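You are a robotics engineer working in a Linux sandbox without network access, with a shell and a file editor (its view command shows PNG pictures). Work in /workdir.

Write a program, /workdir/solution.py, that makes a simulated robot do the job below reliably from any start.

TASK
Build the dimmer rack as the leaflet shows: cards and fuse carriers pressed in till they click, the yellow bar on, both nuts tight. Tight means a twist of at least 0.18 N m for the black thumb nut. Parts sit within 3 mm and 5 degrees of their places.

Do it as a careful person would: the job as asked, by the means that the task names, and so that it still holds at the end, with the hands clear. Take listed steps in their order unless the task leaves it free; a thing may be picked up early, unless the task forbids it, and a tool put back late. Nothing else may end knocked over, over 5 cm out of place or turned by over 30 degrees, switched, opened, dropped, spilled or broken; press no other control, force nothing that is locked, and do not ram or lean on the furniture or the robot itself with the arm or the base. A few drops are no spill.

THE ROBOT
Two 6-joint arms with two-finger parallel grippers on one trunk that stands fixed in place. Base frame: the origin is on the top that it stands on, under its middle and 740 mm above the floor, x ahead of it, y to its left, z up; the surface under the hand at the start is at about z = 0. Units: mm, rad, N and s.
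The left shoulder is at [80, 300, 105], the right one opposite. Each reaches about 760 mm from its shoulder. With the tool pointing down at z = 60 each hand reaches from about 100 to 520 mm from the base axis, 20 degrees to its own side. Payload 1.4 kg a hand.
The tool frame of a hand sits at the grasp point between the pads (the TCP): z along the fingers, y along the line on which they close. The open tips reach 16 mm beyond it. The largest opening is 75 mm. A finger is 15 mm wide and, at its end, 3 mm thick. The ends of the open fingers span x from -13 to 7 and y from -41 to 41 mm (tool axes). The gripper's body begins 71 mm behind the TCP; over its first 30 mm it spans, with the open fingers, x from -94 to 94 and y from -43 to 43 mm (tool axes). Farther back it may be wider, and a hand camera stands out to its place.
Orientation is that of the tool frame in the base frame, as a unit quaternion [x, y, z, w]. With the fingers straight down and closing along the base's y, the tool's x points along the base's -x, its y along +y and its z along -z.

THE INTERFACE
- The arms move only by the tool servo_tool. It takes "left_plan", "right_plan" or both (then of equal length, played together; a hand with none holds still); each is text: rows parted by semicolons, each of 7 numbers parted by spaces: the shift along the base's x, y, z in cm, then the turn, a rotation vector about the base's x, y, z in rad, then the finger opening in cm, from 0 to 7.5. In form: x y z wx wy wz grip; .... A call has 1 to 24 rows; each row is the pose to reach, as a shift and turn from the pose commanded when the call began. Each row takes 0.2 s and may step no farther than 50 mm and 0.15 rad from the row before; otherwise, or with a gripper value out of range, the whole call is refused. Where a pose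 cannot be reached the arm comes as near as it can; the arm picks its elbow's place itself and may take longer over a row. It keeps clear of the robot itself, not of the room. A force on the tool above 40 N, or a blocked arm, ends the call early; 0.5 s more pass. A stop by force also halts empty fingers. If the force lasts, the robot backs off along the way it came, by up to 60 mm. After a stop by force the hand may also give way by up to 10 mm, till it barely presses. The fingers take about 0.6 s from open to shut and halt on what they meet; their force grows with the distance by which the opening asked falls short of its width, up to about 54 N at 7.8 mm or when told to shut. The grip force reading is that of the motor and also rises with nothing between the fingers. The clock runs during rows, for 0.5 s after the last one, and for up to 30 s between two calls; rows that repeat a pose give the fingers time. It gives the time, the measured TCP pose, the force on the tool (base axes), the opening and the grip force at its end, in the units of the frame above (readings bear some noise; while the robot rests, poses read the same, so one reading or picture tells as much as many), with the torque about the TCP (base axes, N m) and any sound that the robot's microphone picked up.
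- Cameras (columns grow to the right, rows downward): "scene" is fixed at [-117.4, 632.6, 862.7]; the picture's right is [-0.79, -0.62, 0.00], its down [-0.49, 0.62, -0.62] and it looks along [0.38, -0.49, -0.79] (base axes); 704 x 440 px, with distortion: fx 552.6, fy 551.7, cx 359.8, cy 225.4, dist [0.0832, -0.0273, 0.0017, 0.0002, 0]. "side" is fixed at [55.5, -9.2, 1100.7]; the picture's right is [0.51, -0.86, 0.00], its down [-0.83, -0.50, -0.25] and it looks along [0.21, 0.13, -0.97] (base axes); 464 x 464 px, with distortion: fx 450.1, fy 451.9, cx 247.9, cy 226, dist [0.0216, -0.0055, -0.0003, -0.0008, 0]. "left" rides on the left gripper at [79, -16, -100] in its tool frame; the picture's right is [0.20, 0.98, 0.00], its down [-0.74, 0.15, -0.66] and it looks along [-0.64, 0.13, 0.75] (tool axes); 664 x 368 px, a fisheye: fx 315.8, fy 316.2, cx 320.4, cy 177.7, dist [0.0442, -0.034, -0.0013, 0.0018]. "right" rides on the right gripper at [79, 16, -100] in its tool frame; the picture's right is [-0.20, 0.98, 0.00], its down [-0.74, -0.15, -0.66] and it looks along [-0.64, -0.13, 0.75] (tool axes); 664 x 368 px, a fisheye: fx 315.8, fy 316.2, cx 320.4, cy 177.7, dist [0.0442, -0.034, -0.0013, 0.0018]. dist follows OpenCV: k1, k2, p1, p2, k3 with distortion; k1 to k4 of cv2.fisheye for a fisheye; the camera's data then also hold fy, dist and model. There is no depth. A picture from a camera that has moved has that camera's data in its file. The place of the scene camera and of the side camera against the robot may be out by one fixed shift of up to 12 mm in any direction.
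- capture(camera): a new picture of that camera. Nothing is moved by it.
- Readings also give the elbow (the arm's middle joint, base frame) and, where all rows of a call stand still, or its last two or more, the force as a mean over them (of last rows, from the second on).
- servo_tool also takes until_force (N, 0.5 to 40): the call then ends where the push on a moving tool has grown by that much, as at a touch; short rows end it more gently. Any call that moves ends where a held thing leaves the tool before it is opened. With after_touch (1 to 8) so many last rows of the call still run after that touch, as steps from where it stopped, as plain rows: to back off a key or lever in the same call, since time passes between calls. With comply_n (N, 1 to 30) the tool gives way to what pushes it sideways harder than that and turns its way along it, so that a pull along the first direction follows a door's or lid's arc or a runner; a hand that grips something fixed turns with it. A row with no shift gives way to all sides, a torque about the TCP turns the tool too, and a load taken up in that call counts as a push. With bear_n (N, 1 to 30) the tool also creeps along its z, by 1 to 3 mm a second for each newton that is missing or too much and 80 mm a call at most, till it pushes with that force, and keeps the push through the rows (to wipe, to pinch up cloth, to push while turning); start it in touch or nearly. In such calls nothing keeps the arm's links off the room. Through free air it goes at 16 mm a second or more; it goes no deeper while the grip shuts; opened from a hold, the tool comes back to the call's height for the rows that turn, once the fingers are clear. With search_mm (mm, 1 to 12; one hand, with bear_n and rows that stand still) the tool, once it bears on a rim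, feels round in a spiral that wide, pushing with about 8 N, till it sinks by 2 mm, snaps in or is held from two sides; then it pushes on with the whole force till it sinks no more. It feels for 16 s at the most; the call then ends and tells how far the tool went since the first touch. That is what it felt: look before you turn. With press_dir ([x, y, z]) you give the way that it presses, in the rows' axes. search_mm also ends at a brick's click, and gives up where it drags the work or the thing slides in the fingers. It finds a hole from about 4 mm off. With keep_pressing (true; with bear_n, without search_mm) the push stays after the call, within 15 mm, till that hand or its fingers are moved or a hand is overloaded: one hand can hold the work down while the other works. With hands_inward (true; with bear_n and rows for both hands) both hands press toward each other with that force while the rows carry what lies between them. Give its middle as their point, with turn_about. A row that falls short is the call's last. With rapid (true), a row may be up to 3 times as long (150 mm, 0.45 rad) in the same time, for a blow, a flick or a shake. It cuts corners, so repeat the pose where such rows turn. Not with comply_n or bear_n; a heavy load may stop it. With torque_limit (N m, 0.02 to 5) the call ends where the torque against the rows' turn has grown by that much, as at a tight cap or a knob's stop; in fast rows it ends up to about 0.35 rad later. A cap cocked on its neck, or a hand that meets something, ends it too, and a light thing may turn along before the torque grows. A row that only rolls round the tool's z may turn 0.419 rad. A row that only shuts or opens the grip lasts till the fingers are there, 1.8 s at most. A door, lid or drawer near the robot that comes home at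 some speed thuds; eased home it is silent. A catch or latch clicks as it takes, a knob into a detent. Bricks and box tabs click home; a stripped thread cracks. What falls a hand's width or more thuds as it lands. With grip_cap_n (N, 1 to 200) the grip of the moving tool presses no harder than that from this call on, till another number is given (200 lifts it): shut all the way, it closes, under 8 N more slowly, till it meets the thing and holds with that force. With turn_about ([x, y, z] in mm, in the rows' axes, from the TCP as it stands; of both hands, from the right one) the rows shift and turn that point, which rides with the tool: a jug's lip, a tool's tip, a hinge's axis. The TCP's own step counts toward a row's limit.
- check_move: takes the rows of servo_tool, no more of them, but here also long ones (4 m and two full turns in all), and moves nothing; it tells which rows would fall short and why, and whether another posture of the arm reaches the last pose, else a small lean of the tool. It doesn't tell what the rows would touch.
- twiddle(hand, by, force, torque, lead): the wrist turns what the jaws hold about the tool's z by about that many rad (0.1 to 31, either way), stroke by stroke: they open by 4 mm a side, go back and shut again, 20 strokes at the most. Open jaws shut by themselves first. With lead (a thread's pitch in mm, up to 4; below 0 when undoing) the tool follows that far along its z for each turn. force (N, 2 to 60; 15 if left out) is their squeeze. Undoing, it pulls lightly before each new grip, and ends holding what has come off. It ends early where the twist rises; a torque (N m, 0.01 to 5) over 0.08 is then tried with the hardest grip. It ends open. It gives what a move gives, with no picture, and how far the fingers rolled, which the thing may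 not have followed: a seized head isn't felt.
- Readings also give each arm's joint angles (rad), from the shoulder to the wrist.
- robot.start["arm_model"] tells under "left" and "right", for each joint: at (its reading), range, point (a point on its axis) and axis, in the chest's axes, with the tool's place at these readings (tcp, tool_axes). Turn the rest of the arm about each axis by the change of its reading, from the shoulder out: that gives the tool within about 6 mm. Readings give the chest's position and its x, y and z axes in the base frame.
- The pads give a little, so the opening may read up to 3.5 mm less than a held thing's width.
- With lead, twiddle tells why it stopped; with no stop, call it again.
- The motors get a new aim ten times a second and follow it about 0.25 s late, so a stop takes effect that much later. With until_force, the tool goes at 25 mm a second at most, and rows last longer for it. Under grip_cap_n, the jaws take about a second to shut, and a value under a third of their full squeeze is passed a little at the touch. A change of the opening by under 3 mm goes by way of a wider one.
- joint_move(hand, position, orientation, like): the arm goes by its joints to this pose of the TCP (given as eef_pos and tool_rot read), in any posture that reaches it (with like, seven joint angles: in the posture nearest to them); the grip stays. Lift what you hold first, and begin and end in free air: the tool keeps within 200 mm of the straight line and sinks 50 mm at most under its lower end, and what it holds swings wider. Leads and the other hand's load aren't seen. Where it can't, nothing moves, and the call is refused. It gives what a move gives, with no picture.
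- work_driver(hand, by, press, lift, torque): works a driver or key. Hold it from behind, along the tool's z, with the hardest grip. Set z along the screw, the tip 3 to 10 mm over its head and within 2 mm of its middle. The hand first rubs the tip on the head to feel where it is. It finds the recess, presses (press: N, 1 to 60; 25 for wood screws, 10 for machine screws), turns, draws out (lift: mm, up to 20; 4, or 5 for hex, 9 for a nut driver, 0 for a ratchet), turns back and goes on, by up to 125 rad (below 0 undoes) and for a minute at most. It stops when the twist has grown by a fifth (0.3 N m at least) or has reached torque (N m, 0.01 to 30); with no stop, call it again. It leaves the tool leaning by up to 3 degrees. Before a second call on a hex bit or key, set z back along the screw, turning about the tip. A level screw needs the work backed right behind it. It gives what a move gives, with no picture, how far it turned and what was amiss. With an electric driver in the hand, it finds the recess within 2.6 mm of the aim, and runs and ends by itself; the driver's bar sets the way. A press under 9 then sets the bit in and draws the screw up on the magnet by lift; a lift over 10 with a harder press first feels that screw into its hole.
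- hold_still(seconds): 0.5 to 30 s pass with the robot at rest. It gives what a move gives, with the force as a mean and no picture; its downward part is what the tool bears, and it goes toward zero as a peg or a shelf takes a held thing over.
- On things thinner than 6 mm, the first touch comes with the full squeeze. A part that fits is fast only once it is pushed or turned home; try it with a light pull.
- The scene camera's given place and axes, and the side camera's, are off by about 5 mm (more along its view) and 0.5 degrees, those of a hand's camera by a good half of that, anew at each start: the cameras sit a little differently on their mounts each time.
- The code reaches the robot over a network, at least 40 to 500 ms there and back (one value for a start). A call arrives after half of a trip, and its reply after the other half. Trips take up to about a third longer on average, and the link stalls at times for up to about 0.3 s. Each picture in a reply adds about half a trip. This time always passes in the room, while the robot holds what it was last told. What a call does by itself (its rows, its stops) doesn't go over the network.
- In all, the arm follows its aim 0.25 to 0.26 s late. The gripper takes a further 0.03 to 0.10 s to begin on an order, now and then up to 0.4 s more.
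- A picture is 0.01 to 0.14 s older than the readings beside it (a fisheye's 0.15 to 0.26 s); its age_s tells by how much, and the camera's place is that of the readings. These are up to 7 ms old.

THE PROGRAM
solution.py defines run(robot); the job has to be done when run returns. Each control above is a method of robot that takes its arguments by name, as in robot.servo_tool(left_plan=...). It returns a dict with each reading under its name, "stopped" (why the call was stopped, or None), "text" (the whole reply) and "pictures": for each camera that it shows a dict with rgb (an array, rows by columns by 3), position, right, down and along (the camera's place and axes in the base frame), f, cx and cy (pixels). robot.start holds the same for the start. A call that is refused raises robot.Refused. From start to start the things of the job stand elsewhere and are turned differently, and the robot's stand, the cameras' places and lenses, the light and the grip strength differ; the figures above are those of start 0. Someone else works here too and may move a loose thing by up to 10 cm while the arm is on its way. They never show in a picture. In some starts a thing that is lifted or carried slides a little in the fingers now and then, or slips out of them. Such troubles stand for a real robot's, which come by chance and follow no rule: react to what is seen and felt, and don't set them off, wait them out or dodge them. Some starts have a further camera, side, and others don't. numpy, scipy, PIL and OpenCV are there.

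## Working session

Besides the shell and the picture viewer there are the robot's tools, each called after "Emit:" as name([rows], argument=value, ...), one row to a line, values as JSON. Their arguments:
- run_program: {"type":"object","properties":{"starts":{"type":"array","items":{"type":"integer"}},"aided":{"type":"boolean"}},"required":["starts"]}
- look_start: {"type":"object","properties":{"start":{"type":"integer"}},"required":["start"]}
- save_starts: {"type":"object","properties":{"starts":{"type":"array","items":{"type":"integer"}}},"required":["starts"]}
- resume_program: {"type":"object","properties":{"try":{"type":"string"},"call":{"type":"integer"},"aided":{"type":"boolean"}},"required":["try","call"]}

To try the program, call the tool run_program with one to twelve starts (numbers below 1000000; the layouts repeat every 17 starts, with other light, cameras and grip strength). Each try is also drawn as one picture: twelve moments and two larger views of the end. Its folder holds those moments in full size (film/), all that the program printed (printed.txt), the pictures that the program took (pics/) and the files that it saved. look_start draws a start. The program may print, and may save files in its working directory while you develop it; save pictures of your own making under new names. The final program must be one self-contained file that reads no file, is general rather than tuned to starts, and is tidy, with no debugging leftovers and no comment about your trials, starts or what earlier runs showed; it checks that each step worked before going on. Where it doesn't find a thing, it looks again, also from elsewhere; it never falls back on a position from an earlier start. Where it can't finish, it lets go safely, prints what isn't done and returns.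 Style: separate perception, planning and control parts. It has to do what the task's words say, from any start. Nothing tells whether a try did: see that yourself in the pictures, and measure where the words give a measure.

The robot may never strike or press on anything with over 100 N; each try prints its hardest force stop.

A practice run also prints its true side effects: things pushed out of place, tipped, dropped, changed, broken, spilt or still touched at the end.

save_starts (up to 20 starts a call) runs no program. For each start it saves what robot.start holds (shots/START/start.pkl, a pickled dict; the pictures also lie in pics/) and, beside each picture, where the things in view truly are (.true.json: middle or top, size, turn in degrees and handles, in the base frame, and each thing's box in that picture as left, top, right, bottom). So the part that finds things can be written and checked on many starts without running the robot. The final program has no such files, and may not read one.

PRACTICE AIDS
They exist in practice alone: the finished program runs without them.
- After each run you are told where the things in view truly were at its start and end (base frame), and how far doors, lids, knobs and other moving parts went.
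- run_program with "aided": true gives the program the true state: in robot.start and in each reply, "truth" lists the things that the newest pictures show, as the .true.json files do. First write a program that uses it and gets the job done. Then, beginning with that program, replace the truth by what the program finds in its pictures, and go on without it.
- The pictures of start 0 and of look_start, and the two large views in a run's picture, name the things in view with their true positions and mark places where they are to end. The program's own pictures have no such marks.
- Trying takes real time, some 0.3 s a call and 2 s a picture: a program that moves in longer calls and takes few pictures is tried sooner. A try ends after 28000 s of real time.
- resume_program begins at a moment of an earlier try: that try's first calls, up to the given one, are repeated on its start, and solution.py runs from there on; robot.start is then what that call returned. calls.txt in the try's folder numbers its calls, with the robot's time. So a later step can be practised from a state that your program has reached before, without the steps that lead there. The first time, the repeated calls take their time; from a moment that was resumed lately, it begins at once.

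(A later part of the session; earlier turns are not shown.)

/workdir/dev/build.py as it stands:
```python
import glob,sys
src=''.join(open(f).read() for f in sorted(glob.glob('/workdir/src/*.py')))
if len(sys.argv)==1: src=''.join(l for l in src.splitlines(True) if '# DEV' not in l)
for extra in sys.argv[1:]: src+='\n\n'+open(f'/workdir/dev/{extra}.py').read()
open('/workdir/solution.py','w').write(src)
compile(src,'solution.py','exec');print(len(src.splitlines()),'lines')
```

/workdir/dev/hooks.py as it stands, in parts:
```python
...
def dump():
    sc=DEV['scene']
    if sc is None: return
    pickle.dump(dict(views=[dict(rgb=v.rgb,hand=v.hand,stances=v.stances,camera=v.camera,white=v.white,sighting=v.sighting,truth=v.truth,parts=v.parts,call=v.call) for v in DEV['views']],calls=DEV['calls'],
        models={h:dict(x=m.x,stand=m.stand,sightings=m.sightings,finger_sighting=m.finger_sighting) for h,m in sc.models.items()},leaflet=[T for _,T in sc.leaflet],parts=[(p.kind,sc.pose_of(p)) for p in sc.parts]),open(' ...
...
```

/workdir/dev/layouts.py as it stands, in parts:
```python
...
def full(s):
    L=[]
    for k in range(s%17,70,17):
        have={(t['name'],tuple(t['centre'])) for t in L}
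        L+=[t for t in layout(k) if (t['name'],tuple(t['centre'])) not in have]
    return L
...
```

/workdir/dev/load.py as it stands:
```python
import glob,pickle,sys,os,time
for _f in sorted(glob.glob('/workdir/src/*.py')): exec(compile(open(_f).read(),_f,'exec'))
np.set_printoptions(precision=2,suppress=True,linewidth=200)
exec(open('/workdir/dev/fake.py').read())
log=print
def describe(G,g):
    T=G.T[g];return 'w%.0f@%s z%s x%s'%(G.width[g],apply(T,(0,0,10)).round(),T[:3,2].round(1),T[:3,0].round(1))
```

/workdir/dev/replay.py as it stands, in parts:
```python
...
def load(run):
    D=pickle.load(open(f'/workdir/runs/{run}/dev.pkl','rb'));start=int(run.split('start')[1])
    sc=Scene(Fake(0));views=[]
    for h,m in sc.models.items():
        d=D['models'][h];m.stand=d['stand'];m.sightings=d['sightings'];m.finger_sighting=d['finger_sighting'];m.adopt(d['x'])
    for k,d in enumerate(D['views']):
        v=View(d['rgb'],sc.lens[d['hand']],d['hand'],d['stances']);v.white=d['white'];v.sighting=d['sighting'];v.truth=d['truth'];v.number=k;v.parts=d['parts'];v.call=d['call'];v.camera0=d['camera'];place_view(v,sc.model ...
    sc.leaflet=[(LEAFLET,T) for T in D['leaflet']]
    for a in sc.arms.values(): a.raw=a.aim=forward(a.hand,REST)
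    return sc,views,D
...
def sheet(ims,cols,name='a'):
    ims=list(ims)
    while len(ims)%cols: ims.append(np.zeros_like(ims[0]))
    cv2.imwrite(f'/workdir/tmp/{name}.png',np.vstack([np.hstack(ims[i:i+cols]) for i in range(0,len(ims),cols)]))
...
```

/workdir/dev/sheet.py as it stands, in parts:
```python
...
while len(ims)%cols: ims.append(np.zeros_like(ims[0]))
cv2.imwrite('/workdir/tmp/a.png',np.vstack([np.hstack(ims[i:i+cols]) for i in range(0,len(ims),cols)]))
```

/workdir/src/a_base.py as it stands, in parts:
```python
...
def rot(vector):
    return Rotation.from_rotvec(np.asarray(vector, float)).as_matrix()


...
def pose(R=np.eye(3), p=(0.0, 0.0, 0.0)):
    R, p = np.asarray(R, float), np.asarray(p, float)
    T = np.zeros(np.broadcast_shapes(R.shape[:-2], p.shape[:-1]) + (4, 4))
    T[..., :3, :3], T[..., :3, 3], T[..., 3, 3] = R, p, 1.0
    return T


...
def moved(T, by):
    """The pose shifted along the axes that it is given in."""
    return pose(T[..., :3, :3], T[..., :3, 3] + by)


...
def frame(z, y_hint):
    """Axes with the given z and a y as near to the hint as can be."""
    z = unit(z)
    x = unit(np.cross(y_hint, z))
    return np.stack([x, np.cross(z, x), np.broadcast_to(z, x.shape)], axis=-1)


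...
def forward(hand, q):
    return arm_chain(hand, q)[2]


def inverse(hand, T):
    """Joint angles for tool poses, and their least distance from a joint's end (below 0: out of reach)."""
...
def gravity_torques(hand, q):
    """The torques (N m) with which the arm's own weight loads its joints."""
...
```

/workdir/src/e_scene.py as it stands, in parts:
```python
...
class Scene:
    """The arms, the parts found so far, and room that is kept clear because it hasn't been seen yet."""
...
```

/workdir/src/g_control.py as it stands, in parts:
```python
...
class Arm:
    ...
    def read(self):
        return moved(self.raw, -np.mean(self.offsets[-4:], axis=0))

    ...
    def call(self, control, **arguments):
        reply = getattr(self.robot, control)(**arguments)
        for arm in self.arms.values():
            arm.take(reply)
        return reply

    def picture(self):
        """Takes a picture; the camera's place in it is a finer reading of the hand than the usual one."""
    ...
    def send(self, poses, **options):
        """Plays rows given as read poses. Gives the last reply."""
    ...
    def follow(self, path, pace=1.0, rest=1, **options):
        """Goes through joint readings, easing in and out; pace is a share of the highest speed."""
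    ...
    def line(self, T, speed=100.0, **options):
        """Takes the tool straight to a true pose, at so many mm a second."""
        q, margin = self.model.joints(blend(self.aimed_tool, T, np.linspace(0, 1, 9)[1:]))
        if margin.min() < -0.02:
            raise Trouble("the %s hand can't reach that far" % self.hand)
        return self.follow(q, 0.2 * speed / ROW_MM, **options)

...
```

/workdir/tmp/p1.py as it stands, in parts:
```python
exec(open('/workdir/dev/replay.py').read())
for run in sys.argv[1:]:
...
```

```bash
cd /workdir && grep -v "servo_tool\|settle\|  look \|locate\|again\|route bar\|gripped bar" runs/009_start12/dev.txt | cut -c1-250 | awk '/PLACE card 1/{f=1} f' | grep -v "down 58\|down 10\|lined up\|ended at" | head -110
```

```text
[310 c106 v33 cpu29] PLACE card 1
[310 c106 v33 cpu29]   route power card [ -5.17 249.23  61.  ] pick left fit cost 0.5 w11@[12.  0. 89.] z[ 0.8  0.  -0.6] x[-0.6  0.  -0.8] False [-20.13  60.   117.14]
[321 c112 v34 cpu29]       gripped power card width 11.2 gap 11.4 off [-0.46  1.37 -0.51 -0.43 -0.44 -0.47]
[328 c114 v35 cpu29]   route power card [ -8.16 249.76  93.06] held left fit cost 0.1 w11@[11.  0. 89.] z[ 0.8  0.  -0.6] x[-0.6  0.  -0.8] False [-20.4   60.02 117.65]
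[344 c118 v37 cpu31] LOST power card
[372 c127 v41 cpu34]    found power card [-9.78  4.57 10.78] tilt 93 gain 1.92 share 0.60
[374 c127 v41 cpu35] TROUBLE there is no way to get a power card to its place
[376 c127 v41 cpu37] TROUBLE there is no way to get a power card to its place
[376 c127 v41 cpu37] PLACE card 2
[378 c127 v41 cpu39]   route triac card [-250.1   -79.77   12.01] pick left pass cost 3.1 w2@[-42.   7.  79.] z[ 0.3 -1.   0. ] x[-1.  -0.3  0. ] w11@[11.  0. 88.] z[ 0.6  0.  -0.8] x[-0.8  0.  -0.6] [ -8.46 -33.31 320.71]
[399 c138 v42 cpu40]       gripped triac card width 2.0 gap 1.5 off [-0.55  0.66  0.56 -0.35 -0.02 -0.08]
[404 c140 v43 cpu40]   route triac card [-251.44  -73.71   44.68] held left pass cost 2.5 w2@[-42.   7.  79.] z[ 0.3 -1.  -0. ] x[-1.  -0.3  0. ] w11@[11.  0. 88.] z[ 0.6  0.  -0.8] x[-0.8  0.  -0.6] [-56.23 163.28 222.  ]
[437 c152 v45 cpu40]       gripped triac card width 11.2 gap 11.4 off [-0.99 -0.58  0.55  0.5  -0.11  0.07]
[443 c155 v46 cpu40]   route triac card [ -7.51 190.76 207.21] held right fit cost 0.6 w11@[11.  0. 89.] z[ 0.6 -0.  -0.8] x[-0.8 -0.  -0.6] False [-19.54  30.37 118.76]
stopped in row 10 (right hand): the force on the tool changed by as much as was asked; the commanded pose now lies on the row's line, as far along as the tool got
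[521 c184 v56 cpu42]       released [-31.45 -12.56  46.02 -21.94  30.15 -10.88]
[521 c184 v56 cpu42] PLACE card 4
[522 c184 v56 cpu43]   route triac card [-42.41 395.33  17.06] pick left pass cost 3.0 w2@[-42.   7.  79.] z[ 0.3 -1.   0. ] x[-1.  -0.3  0. ] w11@[11.  0. 88.] z[ 0.6  0.  -0.8] x[-0.8  0.  -0.6] [ -4.38 -89.56 294.25]
[539 c195 v57 cpu43]       gripped triac card width 2.0 gap 1.5 off [ 0.33 -0.22  0.71  0.14 -0.04  0.05]
[544 c197 v58 cpu44]   route triac card [-42.4  395.48  53.91] held left pass cost 2.3 w2@[-42.   7.  79.] z[ 0.2 -1.  -0. ] x[-1.  -0.2  0. ] w11@[11.  0. 88.] z[ 0.6  0.  -0.8] x[-0.8  0.  -0.6] [ 13.41  -1.49 236.12]
[573 c211 v60 cpu44]       gripped triac card width 11.2 gap 24.6 off [-0.57  0.48  0.78  0.15 -0.04  0.14]
[576 c213 v60 cpu44] TROUBLE the fingers didn't get the triac card
[576 c213 v60 cpu44]   route triac card [ 65.77  19.68 215.13] held left pass cost 2.3 w2@[-44.   7.  80.] z[ 0.3 -1.   0. ] x[-1.  -0.3 -0. ] w11@[11.  0. 88.] z[ 0.6  0.  -0.8] x[-0.8  0.  -0.6] [-12.66  33.75 274.52]
[601 c227 v62 cpu44]       gripped triac card width 11.2 gap 24.9 off [ 1.32 -0.78  1.5   0.17 -0.26 -0.08]
[605 c229 v62 cpu44] TROUBLE the fingers didn't get the triac card
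[605 c229 v62 cpu44]   route triac card [ 38.94  60.39 260.75] held left pass cost 2.3 w2@[-44.   7.  80.] z[ 0.3 -1.  -0. ] x[-1.  -0.3 -0. ] w11@[11.  0. 88.] z[ 0.6  0.  -0.8] x[-0.8  0.  -0.6] [-96.57  13.1  268.04]
[633 c242 v64 cpu45]       gripped triac card width 11.2 gap 11.4 off [-0.11  0.21  0.35 -0.02 -0.24  0.09]
[639 c245 v65 cpu45]   route triac card [-37.21  24.67 250.99] held right fit cost 0.4 w11@[12.  0. 89.] z[ 0.6 -0.  -0.8] x[-0.8 -0.  -0.6] False [-18.9  -29.76 118.67]
[704 c270 v71 cpu46]       down -4 [ 1.66  0.29  5.43  0.38 -0.56  0.16] 0]]
[718 c276 v75 cpu46]       released [ 0.7  -1.27  6.23 -1.   -0.42  0.08]
[718 c276 v75 cpu46] PLACE card 5
[718 c276 v75 cpu47]   route triac card [103.63 268.33  19.77] pick left pass cost 3.1 w2@[-42.   7.  79.] z[-0.3 -1.   0. ] x[ 1.  -0.3  0. ] w11@[11.  0. 88.] z[ 0.6  0.  -0.8] x[-0.8  0.  -0.6] [-177.37  -27.45  198.61]
[734 c283 v76 cpu47]       gripped triac card width 2.0 gap 1.5 off [-1.31 -0.95  0.32  0.25 -0.29  0.05]
[740 c285 v77 cpu47]   route triac card [101.14 267.79  52.19] held left pass cost 2.3 w2@[-43.   8.  79.] z[-0.3 -1.   0. ] x[ 1.  -0.3  0. ] w11@[11.  0. 88.] z[ 0.6  0.  -0.8] x[-0.8  0.  -0.6] [-187.92  -43.72  177.37]
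[783 c300 v79 cpu48]       gripped triac card width 11.2 gap 24.6 off [ 0.09 -0.22  0.44 -0.08 -0.06  0.2 ]
[787 c302 v79 cpu48] TROUBLE the fingers didn't get the triac card
[787 c302 v79 cpu48]   route triac card [-168.45   -9.76  131.47] held left pass cost 2.3 w2@[-43.   8.  80.] z[-0.3 -1.  -0. ] x[ 1.  -0.3 -0. ] w11@[11.  0. 88.] z[ 0.6  0.  -0.8] x[-0.8  0.  -0.6] [-161.34   60.5   181.06]
[812 c315 v81 cpu48]       gripped triac card width 11.2 gap 11.1 off [-1.11 -0.12  1.38  0.07 -0.03  0.2 ]
[818 c318 v82 cpu48]   route triac card [-138.93   90.36  134.72] held right fit cost 0.4 w11@[13.  0. 89.] z[ 0.6 -0.  -0.8] x[-0.8 -0.  -0.6] False [-17.17 -59.62 118.88]
[876 c343 v88 cpu50]       down -4 [ 1.12  0.64  6.09  0.17 -0.35  0.37] 0.0, 1.0]]
[888 c349 v92 cpu50]       released [ 0.54 -1.87  5.96 -1.35 -0.23  0.3 ]
[888 c349 v92 cpu50] PLACE fuse carrier 1
[890 c349 v92 cpu52]   route fuse carrier [ -45.13 -231.29   28.62] pick right fit cost 1.1 w16@[ 1.  0. 33.] z[-0.5  0.  -0.9] x[ 0.9  0.  -0.5] False [-118.     50.     71.39]
[908 c360 v93 cpu52]       gripped fuse carrier width 16.0 gap 14.4 off [ 0.71  0.32  0.48 -0.04  0.35 -0.19]
[913 c362 v94 cpu53]   route fuse carrier [ -44.58 -229.3    65.75] held right fit cost 0.7 w16@[-2. -1. 32.] z[ 0.4 -0.1 -0.9] x[-0.9  0.2 -0.4] False [-118.51   48.59   70.69]
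[983 c386 v100 cpu55]       down -4 [-0.51  0.85  5.9   0.12 -0.3   0.3 ] 0.0, 1.0]]
[995 c392 v104 cpu56]       released [-0.15 -0.19  7.16 -0.64  0.66  0.06]
[995 c392 v104 cpu56] PLACE fuse carrier 2
[997 c392 v104 cpu57]   route fuse carrier [-127.1  -428.17   20.76] pick right fit cost 1.0 w16@[ 1.  0. 33.] z[-0.4  0.  -0.9] x[ 0.9  0.  -0.4] False [-116.44   -1.19   72.09]
[1011 c403 v105 cpu57]       gripped fuse carrier width 16.0 gap 14.4 off [ 0.63 -0.93  0.39  0.05  0.02  0.07]
[1016 c405 v106 cpu58]   route fuse carrier [-127.23 -427.63   56.93] held right fit cost 0.4 w16@[-2. -0. 32.] z[ 0.4  0.  -0.9] x[-0.9  0.  -0.4] False [-114.83   -5.5    71.55]
[1083 c428 v112 cpu60]       down -4 [-0.85  0.63  6.08 -0.21 -0.11  0.07] 0.0, 1.0]]
[1096 c434 v116 cpu61]       released [-0.48 -0.06  6.65  1.48 -0.46  0.13]
[1096 c434 v116 cpu61] PLACE fuse carrier 3
[1096 c434 v116 cpu61]   route fuse carrier [  -9.88 -148.17   28.41] pick right fit cost 1.1 w16@[ 1.  0. 33.] z[-0.3  0.  -1. ] x[-1.   0.   0.3] False [-115.    -49.2    72.59]
[1116 c446 v117 cpu62]       gripped fuse carrier width 16.0 gap 14.4 off [-0.69 -0.08  1.19 -0.06  0.01  0.07]
[1120 c448 v118 cpu63]   route fuse carrier [  -9.86 -149.93   62.  ] held right fit cost 0.3 w16@[ 0.  1. 35.] z[-0.   0.2 -1. ] x[-0.1  1.   0.2] False [-113.17  -50.29   74.84]
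[1175 c469 v124 cpu65] LOST fuse carrier
[1196 c477 v128 cpu68]    found fuse carrier [-112.85  -48.48   66.31] tilt 7 gain 0.78 share 0.73
[1197 c477 v128 cpu69]   route fuse carrier [-112.85  -48.48   66.31] pick left fit cost 1.0 w16@[ 1.  0. 33.] z[-0.4  0.  -0.9] x[ 0.9  0.  -0.4] False [-113.19  -45.56   72.09]
[1212 c489 v129 cpu69]       gripped fuse carrier width 16.0 gap 14.4 off [ 0.23  0.42  0.32 -0.03 -0.    0.05]
[1217 c491 v130 cpu70]   route fuse carrier [-109.37  -50.75  103.62] held left fit cost 0.5 w16@[ 0. -2. 32.] z[-0.2  0.3 -0.9] x[ 0.5 -0.8 -0.4] False [-114.36  -45.06   71.6 ]
[1269 c514 v136 cpu71]       down -4 [-1.39  2.54 20.88  1.83  1.22 -0.04] 0.0, 1.0]]
[1280 c520 v140 cpu72]       released [-1.6   2.68 20.75  1.97  1.2   0.03]
[1280 c520 v140 cpu72] PLACE bar
[1438 c601 v156 cpu86] TROUBLE the bar doesn't get to its place
[1583 c685 v172 cpu100] TROUBLE the bar doesn't get to its place
[1716 c770 v188 cpu116] TROUBLE the bar doesn't get to its place
[1716 c770 v188 cpu116] PLACE nut 1
[1718 c770 v188 cpu119]   route nut [  25.92 -357.53   15.55] pick right lay cost 4.6 w26@[ 0.  0. 11.] z[-0.3  0.  -1. ] x[ 1.   0.  -0.3] False [-255.67 -105.82   20.63]
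[1727 c776 v189 cpu119]       gripped nut width 26.0 gap 24.0 off [ 0.13 -0.3   1.27  0.03 -0.04  0.  ]
[1732 c778 v190 cpu120]   route nut [  26.31 -358.4    48.56] held right lay cost 4.0 w26@[ 1.  1. 11.] z[-0.2  0.  -1. ] x[ 1.   0.  -0.2] False [-229.65 -108.1    20.39]
[1754 c788 v192 cpu122]   route nut [-229.65 -102.69    6.76] pick left fit cost 1.9 w26@[0. 0. 9.] z[ 0.  0. -1.] x[-1.  0.  0.] False [-68.  104.5 140. ]
[1769 c797 v193 cpu123]       gripped nut width 26.0 gap 24.3 off [ 0.3  -1.29 -0.32  0.09 -0.18  0.43]
[1773 c799 v194 cpu123]   route nut [-229.96 -103.43   40.9 ] held left fit cost 1.1 w26@[ 0. -0. 10.] z[-0.  0. -1.] x[ 0.7 -0.7 -0. ] False [-68.22 103.99 140.74]
[1807 c818 v200 cpu125]       down [ 0.26 -0.24  2.86  0.21 -0.53 -0.05] [-0.44  0.11  0.08  1.42 -0.06 -1.73]
[1837 c819 v200 cpu125]     twiddle left {'hand': 'left', 'by': 25.0, 'force': 15, 'torque': 0.3, 'lead': 0.8} t 1582.0 F [-0.6, 0.3, -0.6] gap 0.0 0.1 the grip shut on nothing {'fingers rolled': 3.665, 'strokes': 2}
[1837 c819 v200 cpu125]       twiddled [ -7.99   9.26  -1.49   1.04  -1.27 -28.46] [-0.41  0.18  0.02  1.41 -0.07 -1.19] 0]]
fingers rolled: 3.665
strokes: 2
stopped: the grip shut on nothing
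[1841 c822 v201 cpu125] PLACE nut 2
[1841 c822 v201 cpu125]   route nut [-216.04 -265.61    7.76] pick right fit cost 1.5 w26@[0. 0. 9.] z[ 0.  0. -1.] x[ 1. -0.  0.] False [ -68.  -104.5  140. ]
[1854 c833 v202 cpu125]       gripped nut width 26.0 gap 24.0 off [-0.06  0.21 -4.72  0.18 -0.23 -0.21]
[1858 c835 v203 cpu125]   route nut [-216.53 -265.52   44.95] held right fit cost 0.8 w26@[ 0. -0. 14.] z[ 0.  0. -1.] x[-0.3 -1.  -0. ] False [ -67.74 -104.5   144.92]
[1906 c859 v209 cpu126]       down [ 0.07  0.48 -2.39  0.23  0.08  0.07] [ 0.87  0.16 -0.    1.4  -0.02 -1.75]
[1977 c860 v209 cpu126]     twiddle right {'hand': 'right', 'by': 25.0, 'force': 15, 'torque': 0.3, 'lead': 0.8} t 1715.5 F [0.9, 0.2, 0.1] gap 58.5 0.0  {'fingers rolled': 16.232, 'strokes': 6}
[1977 c860 v209 cpu126]       twiddled [ -1.55  -1.69 -10.67   4.85   3.09 150.8 ] [ 0.61  0.19 -0.02  1.39 -0.04  1.62] 0]]
fingers rolled: 16.232
strokes: 6
[2052 c862 v210 cpu127]     twiddle right {'hand': 'right', 'by': 25.0, 'force': 15, 'torque': 0.3, 'lead': 0.8} t 1782.6 F [-0.2, 0.2, -0.2] gap 58.5 0.1  {'fingers rolled': 12.566, 'strokes': 5}
[2052 c862 v210 cpu127]       twiddled [ -2.78  -2.62 -17.95   5.34   4.21 151.95] [ 0.61  0.19  0.01  1.36 -0.06  1.61] 0]]
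fingers rolled: 12.566
strokes: 5
[2120 c864 v211 cpu127]     twiddle right {'hand': 'right', 'by': 25.0, 'force': 15, 'torque': 0.3, 'lead': 0.8} t 1847.6 F [-0.8, 0.5, -0.5] gap 74.7 0.1  {'fingers rolled': 9.425, 'strokes': 4}
[2120 c864 v211 cpu127]       twiddled [ -0.86  -0.61 -21.95   5.99   3.15 154.29] [ 0.62  0.21  0.    1.36 -0.05  1.57] 0]]
fingers rolled: 9.425
strokes: 4
[2164 c866 v212 cpu127]     twiddle right {'hand': 'right', 'by': 25.0, 'force': 15, 'torque': 0.3, 'lead': 0.8} t 1886.6 F [0.0, 0.7, -1.0] gap 39.0 0.1 the twist at the wrist rose to the torque asked for {'fingers rolled': 1.972, 'strokes': 4}
[2164 c866 v212 cpu127]       twiddled [ -2.65  -2.04 -26.32  -3.86   0.37 -86.67] [ 0.79  0.39 -0.19  1.39 -0.05 -0.31] 0]]
fingers rolled: 1.972
strokes: 4
stopped: the twist at the wrist rose to the torque asked for
```

```bash
cd /workdir && grep "twiddle" runs/009_start*/dev.txt | cut -c1-330; python3 - <<'EOF'
import pickle
D=pickle.load(open('runs/009_start12/dev.pkl','rb'))
for n,kw,r in D['calls']:
    if n=='twiddle': print(r['text']); break
print(D['calls'][300][2]['text'])
ks=set()
for n,kw,r in D['calls']: ks|=set(r)
print(ks)
print([t for t in D['views'][-1]['truth']][:2])
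EOF
```

```text
runs/009_start12/dev.txt:[1837 c819 v200 cpu125]     twiddle left {'hand': 'left', 'by': 25.0, 'force': 15, 'torque': 0.3, 'lead': 0.8} t 1582.0 F [-0.6, 0.3, -0.6] gap 0.0 0.1 the grip shut on nothing {'fingers rolled': 3.665, 'strokes': 2}
runs/009_start12/dev.txt:[1837 c819 v200 cpu125]       twiddled [ -7.99   9.26  -1.49   1.04  -1.27 -28.46] [-0.41  0.18  0.02  1.41 -0.07 -1.19] 0]]
runs/009_start12/dev.txt:[1977 c860 v209 cpu126]     twiddle right {'hand': 'right', 'by': 25.0, 'force': 15, 'torque': 0.3, 'lead': 0.8} t 1715.5 F [0.9, 0.2, 0.1] gap 58.5 0.0  {'fingers rolled': 16.232, 'strokes': 6}
runs/009_start12/dev.txt:[1977 c860 v209 cpu126]       twiddled [ -1.55  -1.69 -10.67   4.85   3.09 150.8 ] [ 0.61  0.19 -0.02  1.39 -0.04  1.62] 0]]
runs/009_start12/dev.txt:[2052 c862 v210 cpu127]     twiddle right {'hand': 'right', 'by': 25.0, 'force': 15, 'torque': 0.3, 'lead': 0.8} t 1782.6 F [-0.2, 0.2, -0.2] gap 58.5 0.1  {'fingers rolled': 12.566, 'strokes': 5}
runs/009_start12/dev.txt:[2052 c862 v210 cpu127]       twiddled [ -2.78  -2.62 -17.95   5.34   4.21 151.95] [ 0.61  0.19  0.01  1.36 -0.06  1.61] 0]]
runs/009_start12/dev.txt:[2120 c864 v211 cpu127]     twiddle right {'hand': 'right', 'by': 25.0, 'force': 15, 'torque': 0.3, 'lead': 0.8} t 1847.6 F [-0.8, 0.5, -0.5] gap 74.7 0.1  {'fingers rolled': 9.425, 'strokes': 4}
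runs/009_start12/dev.txt:[2120 c864 v211 cpu127]       twiddled [ -0.86  -0.61 -21.95   5.99   3.15 154.29] [ 0.62  0.21  0.    1.36 -0.05  1.57] 0]]
runs/009_start12/dev.txt:[2164 c866 v212 cpu127]     twiddle right {'hand': 'right', 'by': 25.0, 'force': 15, 'torque': 0.3, 'lead': 0.8} t 1886.6 F [0.0, 0.7, -1.0] gap 39.0 0.1 the twist at the wrist rose to the torque asked for {'fingers rolled': 1.972, 'strokes': 4}
runs/009_start12/dev.txt:[2164 c866 v212 cpu127]       twiddled [ -2.65  -2.04 -26.32  -3.86   0.37 -86.67] [ 0.79  0.39 -0.19  1.39 -0.05 -0.31] 0]]
runs/009_start2/dev.txt:[2000 c876 v230 cpu170]     twiddle left {'hand': 'left', 'by': 25.0, 'force': 15, 'torque': 0.3, 'lead': 0.8} t 1704.0 F [-0.5, -0.1, 0.2] gap 0.0 45.5 the grip shut on nothing {'stops so far': '1, the hardest at 40 N', 'fingers rolled': 8.343, 'strokes': 4}
runs/009_start2/dev.txt:[2000 c876 v230 cpu170]       twiddled [ 3.92 -1.71  9.59  7.06 -2.27 81.6 ] [-0.76  0.24 -0.11  1.4   0.1   0.45] 0]]
runs/009_start2/dev.txt:[2095 c916 v239 cpu172]     twiddle right {'hand': 'right', 'by': 25.0, 'force': 15, 'torque': 0.3, 'lead': 0.8} t 1782.6 F [-0.2, 0.6, 0.3] gap 5.3 18.0 the grip shut on nothing {'stops so far': '1, the hardest at 40 N', 'fingers rolled': 0.0, 'strokes': 0}
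runs/009_start2/dev.txt:[2095 c916 v239 cpu172]       twiddled [  -0.21   -5.74   -3.23   -0.08   -3.96 -178.96] [ 0.79  0.32 -0.15  1.46 -0.01 -1.06] 0]]
time: 1582.0
left_eef_pos: [311.0, 134.5, 139.8]
left_tool_rot: [-0.383, 0.923, -0.012, -0.034]
left_force: [-0.6, 0.3, -0.6]
left_mean force: [-0.07, -0.07, -0.06]
left_ft_torque: [0.0, -0.02, -0.01]
left_finger_gap: 0.0
left_finger_force: 0.1
left_joint angles: [0.41, 0.182, 0.0, 1.583, 1.407, 1.504, 1.197]
left_elbow: [122.1, 273.1, 365.1]
right_eef_pos: [215.0, 21.5, 138.2]
right_tool_rot: [0.811, -0.115, 0.268, -0.507]
right_force: [0.7, 0.3, -0.5]
right_mean force: [-0.01, -0.05, 0.17]
right_ft_torque: [-0.04, 0.0, -0.01]
right_finger_gap: 75.0
right_finger_force: 0.0
right_joint angles: [1.447, -0.291, 0.0, 2.73, -0.471, 2.04, -1.728]
right_elbow: [52.9, -355.1, 357.9]
chest position: [0.1, 0.1, 104.9]
chest axes: [[1.0, 0.0, 0.0], [0.0, 1.0, 0.0], [0.0, 0.0, 1.0]]
fingers rolled: 3.665
strokes: 2
stopped: the grip shut on nothing
time: 614.0
left_eef_pos: [196.8, -21.2, 159.9]
left_tool_rot: [0.843, 0.328, 0.03, 0.425]
left_force: [-0.2, -0.4, -0.4]
left_mean force: [0.08, -0.22, -0.42]
left_ft_torque: [0.03, 0.03, 0.03]
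left_finger_gap: 1.5
left_finger_force: 57.1
left_joint angles: [1.367, -0.354, 0.0, 2.279, 0.351, 1.752, -1.117]
left_elbow: [46.0, 369.9, 352.9]
right_eef_pos: [231.8, -3.2, 171.9]
right_tool_rot: [-0.267, 0.859, 0.414, 0.139]
right_force: [-0.6, 0.3, -0.6]
right_mean force: [-0.08, -0.34, 0.17]
right_ft_torque: [-0.01, 0.03, 0.01]
right_finger_gap: 40.8
right_finger_force: 0.0
right_joint angles: [0.724, -0.178, 0.0, 2.042, 0.565, 0.958, 0.356]
right_elbow: [40.1, -317.9, 365.0]
right joints allow a turn about the tool's z of: [1.745, -2.443]
chest position: [0.1, 0.1, 104.9]
chest axes: [[1.0, 0.0, 0.0], [0.0, 1.0, 0.0], [0.0, 0.0, 1.0]]
{'text', 'left_ft_torque', 'right_finger_force', "left joints allow a turn about the tool's z of", 'left_mean force', "right joints allow a turn about the tool's z of", 'taken', 'stopped', 'left_tool_rot', 'stopped in row 10 (right hand)', 'right_eef_pos', 'right hand out of reach, approached as far as the arm can', 'left_eef_pos', 'right_finger_gap', 'truth', 'right_tool_rot', 'right_ft_torque', 'left_finger_force', 'right_joint angles', 'chest position', 'right_force', 'right_elbow', 'left_elbow', 'strokes', 'right_mean force', 'fingers rolled', 'chest axes', 'left_finger_gap', 'left_force', 'left_joint angles', 'time'}
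[{'name': 'locking bar', 'centre': [221.0, 471.0, 5.0], 'size': [236.0, 14.0, 10.0], 'yaw': 21.0, 'tilt': 0, 'foot_top_z': [0.0, 10.0]}, {'name': 'power card', 'centre': [312.0, 204.0, 49.0], 'size': [26.0, 112.0, 100.0], 'yaw': 61.0, 'tilt': 135, 'foot_top_z': [-3.0, 102.0]}]
```

```bash
cd /workdir && cat > tmp/s2.py <<'EOF'
exec(open('/workdir/dev/replay.py').read())
import matplotlib; matplotlib.use('Agg'); import matplotlib.pyplot as plt
run=sys.argv[1];h=sys.argv[2]
D=pickle.load(open(f'/workdir/runs/{run}/dev.pkl','rb'))
st=pickle.load(open(f"/workdir/shots/{run.split('start')[1]}/start.pkl",'rb'))
def rd(r): return pose(Rotation.from_quat(r[h+'_tool_rot']).as_matrix(),r[h+'_eef_pos'])
C=rd(st);rows=[];prevq=inverse(h,C)[0];prevm=prevq
for k,(n,kw,r) in enumerate(D['calls']):
    if n=='twiddle' and kw['hand']==h: break
    if n!='servo_tool' or h+'_plan' not in kw: continue
    R=np.array([[float(x) for x in s.split()] for s in kw[h+'_plan'].split(';')])
    P=pose(rot(R[:,3:6])@C[:3,:3],C[:3,3]+R[:,:3]*10);C=P[-1]
    if r['stopped'] or any('out of reach' in key for key in r): print(k,r['stopped'],[ (key,r[key]) for key in r if 'out of reach' in key]);
    q=inverse(h,C)[0];m=inverse(h,rd(r))[0]
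    rows.append(np.r_[k,q-prevq,m-q,m-prevm,gravity_torques(h,q),len(R),q,rd(r)[:3,3]-C[:3,3]]);prevq=q;prevm=m
rows=np.array(rows);pickle.dump(rows,open('/workdir/tmp/servo.pkl','wb'))
fig,ax=plt.subplots(3,6,figsize=(20,11))
for j in range(6):
    ax[0,j].plot(rows[:,0],np.degrees(rows[:,7+j]),'.');ax[0,j].set_title('err j%d vs call'%(j+1))
    ax[1,j].plot(np.degrees(np.clip(rows[:,1+j],-.1,.1)),np.degrees(rows[:,7+j]),'.');ax[1,j].set_title('err vs step')
    s=abs(rows[:,1+j])<.04
    ax[2,j].plot(np.degrees(rows[s,1+j]),np.degrees(rows[s,13+j]),'.');ax[2,j].plot([-2,2],[-2,2]);ax[2,j].set_title('moved vs step');ax[2,j].grid()
plt.tight_layout();plt.savefig('/workdir/tmp/a.png',dpi=80)
EOF
python3 -c "import matplotlib; print(matplotlib.__version__)"; python3 tmp/s2.py 009_start2 right
```

```text
Traceback (most recent call last):
  File "<string>", line 1, in <module>
    import matplotlib; print(matplotlib.__version__)
    ^^^^^^^^^^^^^^^^^
ModuleNotFoundError: No module named 'matplotlib'
Traceback (most recent call last):
  File "/workdir/tmp/s2.py", line 2, in <module>
    import matplotlib; matplotlib.use('Agg'); import matplotlib.pyplot as plt
    ^^^^^^^^^^^^^^^^^
ModuleNotFoundError: No module named 'matplotlib'
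```

```bash
cd /workdir && cat > dev/plot.py <<'EOF'
def plot(series,title='',size=(330,300),lines=False,ylim=None):
    W,H=size;im=np.full((H,W,3),255,np.uint8)
    xs=np.concatenate([np.asarray(s[0],float) for s in series]);ys=np.concatenate([np.asarray(s[1],float) for s in series])
    x0,x1=xs.min(),xs.max()+1e-9;y0,y1=ylim or(ys.min(),ys.max()+1e-9)
    P=lambda x,y:(int(38+(x-x0)/(x1-x0)*(W-46)),int(H-20-(y-y0)/(y1-y0)*(H-42)))
    def ticks(a,b):
        st=10**np.floor(np.log10((b-a)/3));st*=[1,2,5,10][np.searchsorted([2,4.5,9],(b-a)/st/3)]
        return np.arange(np.ceil(a/st),b/st)*st
    for t in ticks(x0,x1): cv2.line(im,P(t,y0),P(t,y1),(120,)*3 if abs(t)<1e-9 else (225,)*3);cv2.putText(im,'%g'%round(t,4),(P(t,y0)[0]-8,H-5),0,.35,(0,0,0))
    for t in ticks(y0,y1): cv2.line(im,P(x0,t),P(x1,t),(120,)*3 if abs(t)<1e-9 else (225,)*3);cv2.putText(im,'%g'%round(t,4),(2,P(x0,t)[1]+3),0,.35,(0,0,0))
    for k,s in enumerate(series):
        c=[(200,0,0),(0,0,220),(0,150,0),(0,140,220),(160,0,160),(120,120,0)][k%6];pts=[P(x,y) for x,y in zip(s[0],s[1])]
        for p in pts: cv2.circle(im,p,2,c,-1)
        if lines: cv2.polylines(im,[np.array(pts)],False,c)
    cv2.putText(im,title,(40,13),0,.45,(0,0,0));return im
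EOF
python3 - <<'EOF'
s=open('/workdir/tmp/s2.py').read()
s=s.replace("import matplotlib; matplotlib.use('Agg'); import matplotlib.pyplot as plt","exec(open('/workdir/dev/plot.py').read())")
s=s[:s.index('fig,ax')]+'''
ims=[plot([(rows[:,0],np.degrees(rows[:,7+j]))],'err j%d vs call'%(j+1)) for j in range(6)]
ims+=[plot([(np.degrees(np.clip(rows[:,1+j],-.1,.1)),np.degrees(rows[:,7+j]))],'err vs step') for j in range(6)]
ims+=[plot([(np.degrees(rows[abs(rows[:,1+j])<.04,1+j]),np.degrees(rows[abs(rows[:,1+j])<.04,13+j]))],'moved vs step') for j in range(6)]
sheet(ims,6)
'''
open('/workdir/tmp/s2.py','w').write(s)
EOF
python3 tmp/s2.py 009_start2 right
```

```text
495 stopped in row 3 (right hand): the force on the tool passed its limit at 40 N (the readings are from after the stop); the commanded pose is now the measured one []
```

View /workdir/tmp/a.png

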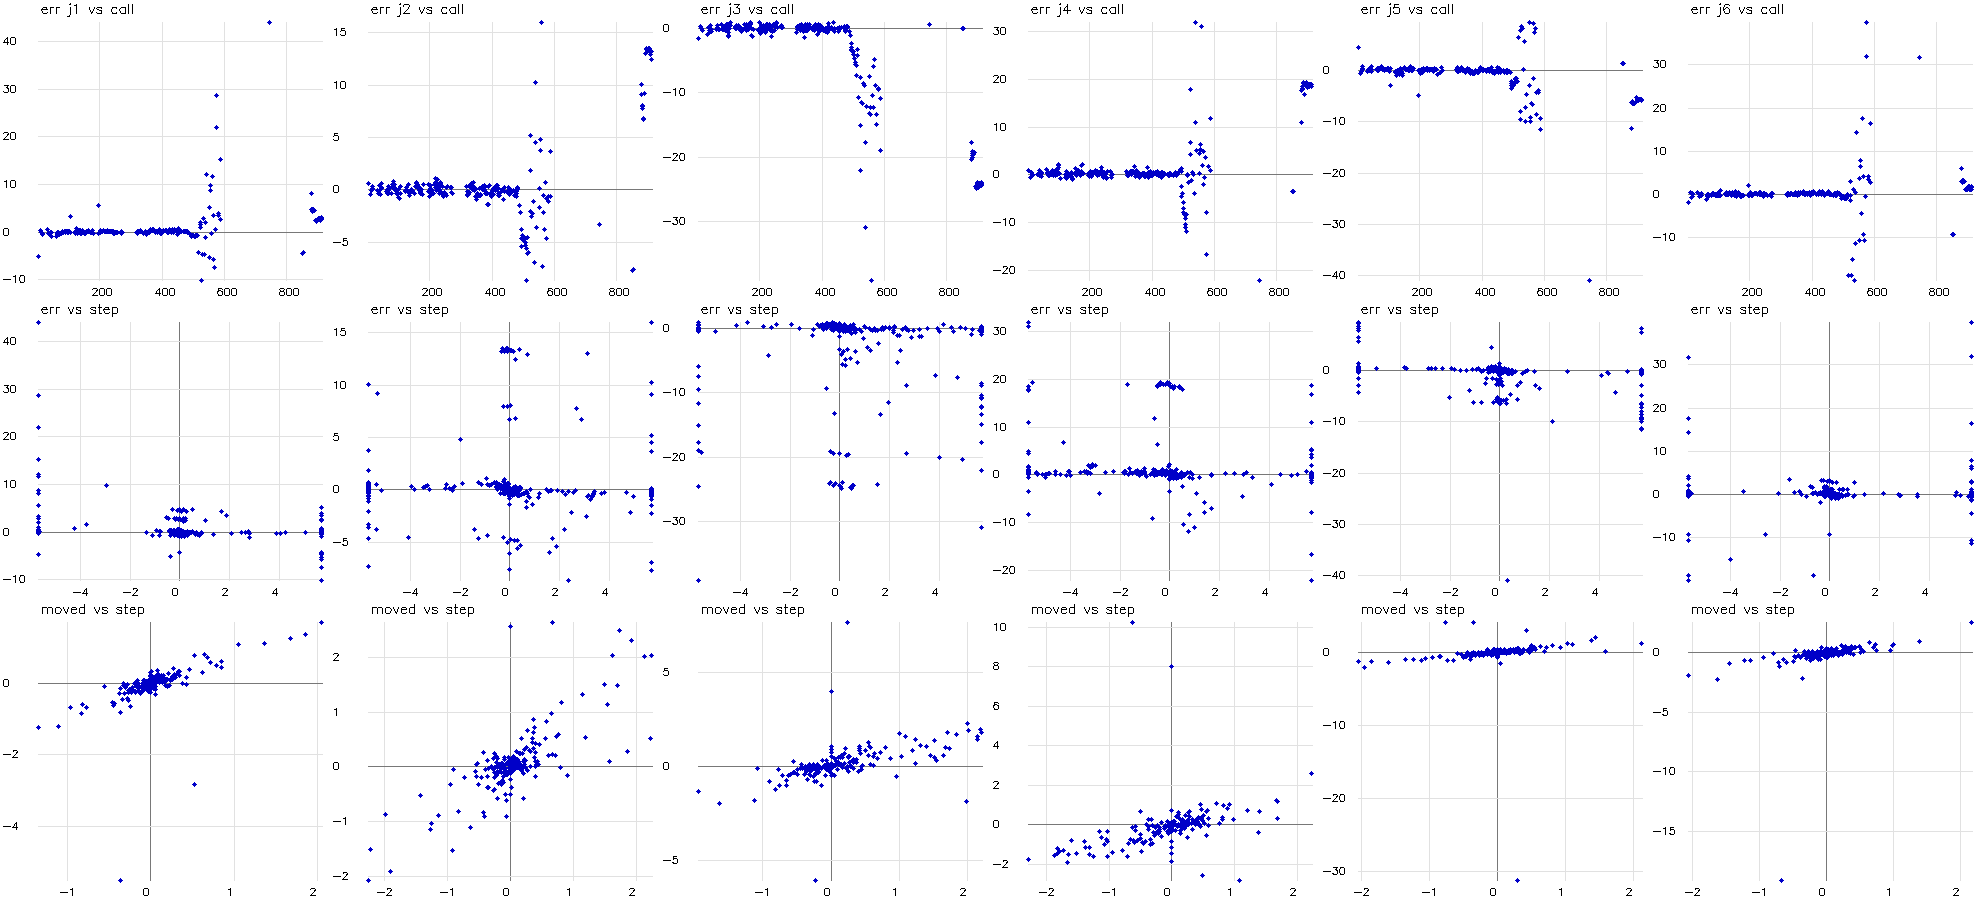

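```bash
cd /workdir && sed -i 's/^rows=np.array(rows);/rows=np.array(rows);rows=rows[(rows[:,0]<480)\&(abs(rows[:,7:13]).max(axis=1)<.04)];/' tmp/s2.py && python3 tmp/s2.py 009_start2 right
```

```text
495 stopped in row 3 (right hand): the force on the tool passed its limit at 40 N (the readings are from after the stop); the commanded pose is now the measured one []
```

View /workdir/tmp/a.png

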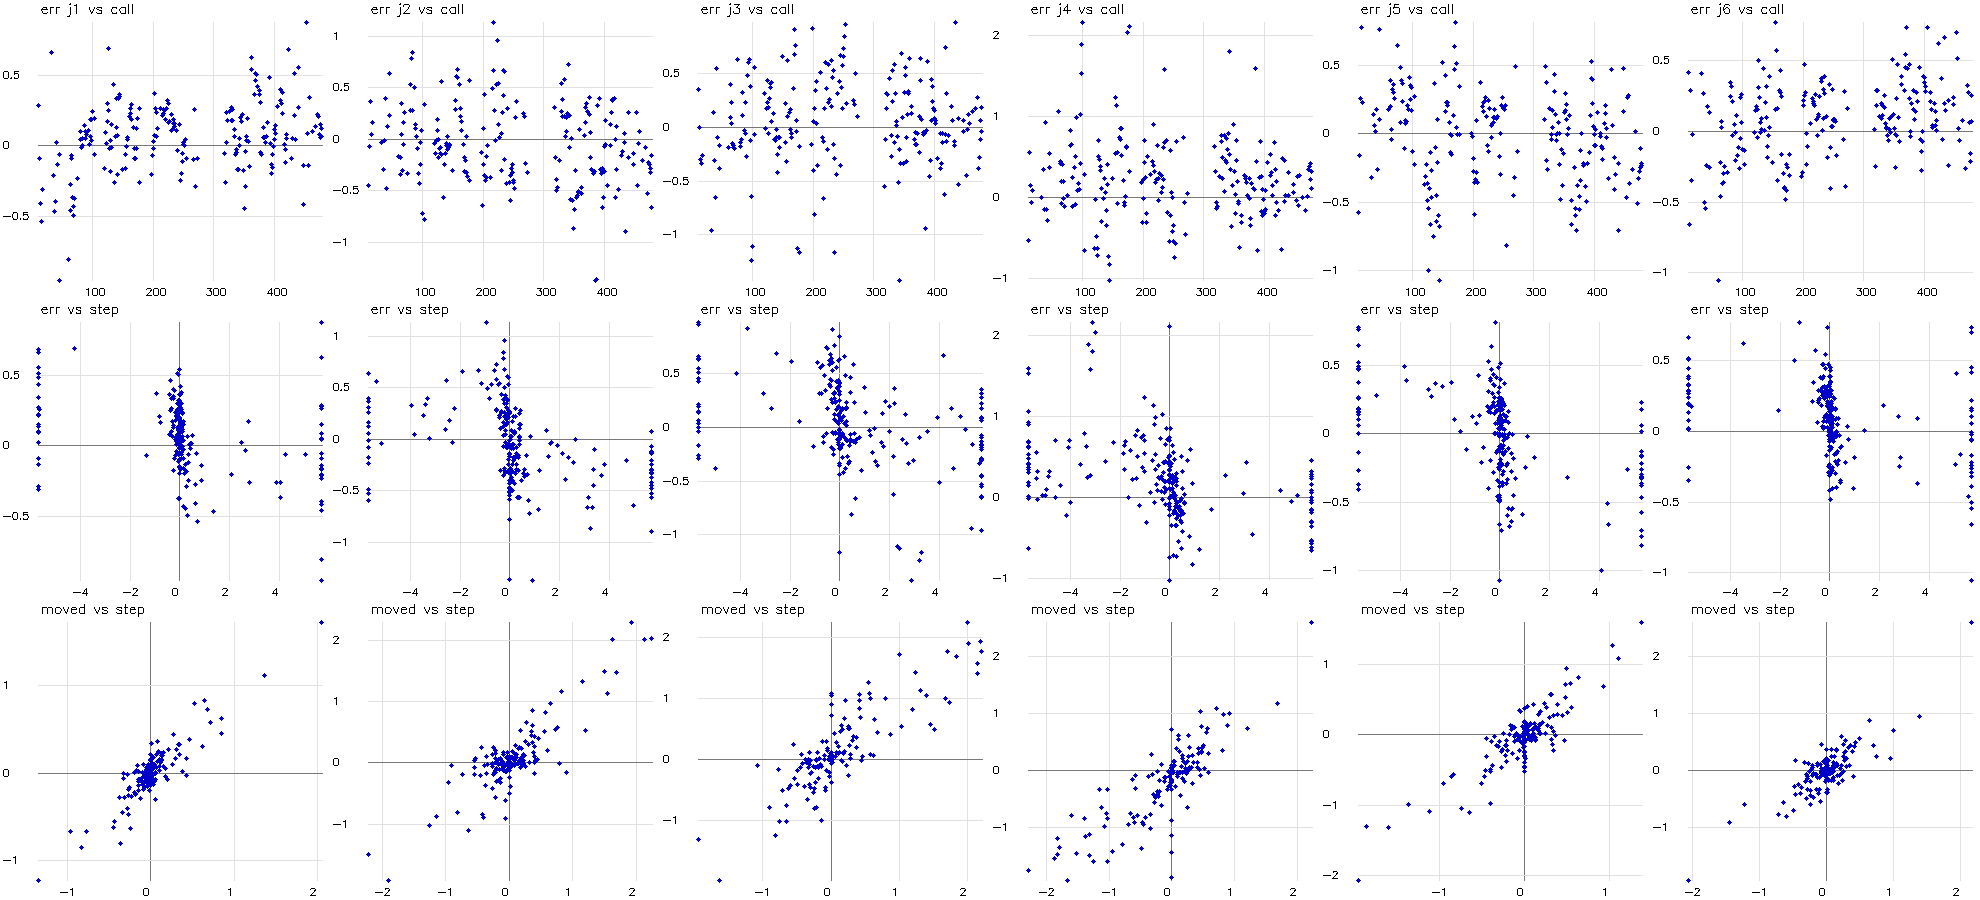

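```bash
cd /workdir && cat > dev/ex3.py <<'EOF'
import pickle
np.set_printoptions(precision=2,suppress=True,linewidth=200)
def log(*a): pass
def run(robot):
    sc=Scene(robot);arm=sc.arms['right'];out=open('dev.txt','w')
    def P(*a): print(*a,file=out,flush=True)
    def show(tag,rep):
        ja=np.array(rep['right_joint angles'])
        P(tag,'t',rep['time'],'xyz err',arm.raw[:3,3]-arm.aim[:3,3],'qerr',np.degrees(arm.q-arm.aimed_q),'ja',np.degrees(ja),'F',rep['right_force'])
    T=pose(frame((0.2,0.55,-0.8),(0.9,-.3,0)),(330,-40,190))
    q=inverse('right',T)[0];P(q)
    show('move',arm.follow([q]))
    for k in range(6): show(' hold',arm.call('hold_still',seconds=0.5))
    show(' hold3',arm.call('hold_still',seconds=3))
    for d in ((0,0,-10),(0,0,10),(1,0,0),(1,0,0),(1,0,0),(-1,0,0),(-1,0,0),(-1,0,0),(0,1,0),(0,1,0),(0,-1,0),(0,-1,0),(0,0,-1),(0,0,-1),(0,0,-1)):
        show('step %s'%(d,),arm.send(np.array([moved(arm.aim,np.array(d,float))]*2)))
        for k in range(2): show('   hold',arm.call('hold_still',seconds=0.5))
    rng=np.random.default_rng(0)
    for amp in (1.5,1.0,0.6):
      for trial in range(3):
        q0=arm.aimed_q+rng.normal(0,0.02,6)
        show('go',arm.send(forward('right',np.array([q0]*2))))
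        s=np.radians(amp)*np.array([1,-1,1,-1,1,1])
        seq=[1,1,-.8,-.8,.6,.6,-.45,-.45,.3,.3,-.15,-.15,0,0]
        show(' dither %.1f'%amp,arm.send(forward('right',np.array([q0+s*a for a in seq]))))
        show('   hold',arm.call('hold_still',seconds=1))
    for k in range(3):
        arm.picture();P('pic',arm.raw[:3,3]-arm.aim[:3,3],np.degrees(arm.q-arm.aimed_q))
EOF
python3 dev/build.py ex3
```

```text
2033 lines
```

Emit:
run_program(starts=[2], aided=true)

```text
start 2: the program ran to its end; ended at 114 s after 83 calls; force stops 0; side effects: none; picture: runs/010_start2/film.png
truly, at the start (base frame, mm): locking bar middle [255.0, 267.0, 23.0], turned -90.0 degrees; power card middle [216.0, 77.0, 31.0], turned -22.0 degrees; triac card middle [407.0, 346.0, 37.0], turned -85.0 degrees; control card middle [207.0, -129.0, 18.0], turned 16.0 degrees; triac card middle [472.0, -183.0, 20.0], turned -164.0 degrees; triac card middle [516.0, 230.0, 19.0], turned 129.0 degrees; fuse carrier middle [285.0, -377.0, 20.0], turned 73.0 degrees; fuse carrier middle [290.0, -426.0, 20.0], turned 15.0 degrees; fuse carrier middle [341.0, -385.0, 20.0], turned -118.0 degrees; black thumb nut middle [454.0, 105.0, 16.0], turned -25.0 degrees; black thumb nut middle [287.0, -139.0, 16.0], turned 27.0 degrees; dimmer rack case middle [325.0, 15.0, 66.0], turned -90.0 degrees; rack kitting board middle [375.0, 15.0, 22.0], turned -90.0 degrees; leaflet middle [668.0, 88.0, 133.0], turned -86.0 degrees; scrap tray middle [245.0, 695.0, 13.0], turned -92.0 degrees
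truly, at the end (base frame, mm): locking bar middle [255.0, 267.0, 23.0], turned -90.0 degrees; power card middle [216.0, 77.0, 31.0], turned -22.0 degrees; triac card middle [407.0, 346.0, 37.0], turned -85.0 degrees; control card middle [207.0, -129.0, 18.0], turned 16.0 degrees; triac card middle [472.0, -183.0, 20.0], turned -164.0 degrees; triac card middle [516.0, 230.0, 19.0], turned 129.0 degrees; fuse carrier middle [285.0, -377.0, 20.0], turned 73.0 degrees; fuse carrier middle [290.0, -426.0, 20.0], turned 15.0 degrees; fuse carrier middle [341.0, -385.0, 20.0], turned -118.0 degrees; black thumb nut middle [454.0, 105.0, 16.0], turned -25.0 degrees; black thumb nut middle [287.0, -139.0, 16.0], turned 27.0 degrees; dimmer rack case middle [325.0, 15.0, 66.0], turned -90.0 degrees; rack kitting board middle [375.0, 15.0, 22.0], turned -90.0 degrees; leaflet middle [668.0, 88.0, 133.0], turned -86.0 degrees; scrap tray middle [245.0, 695.0, 13.0], turned -92.0 degrees
```

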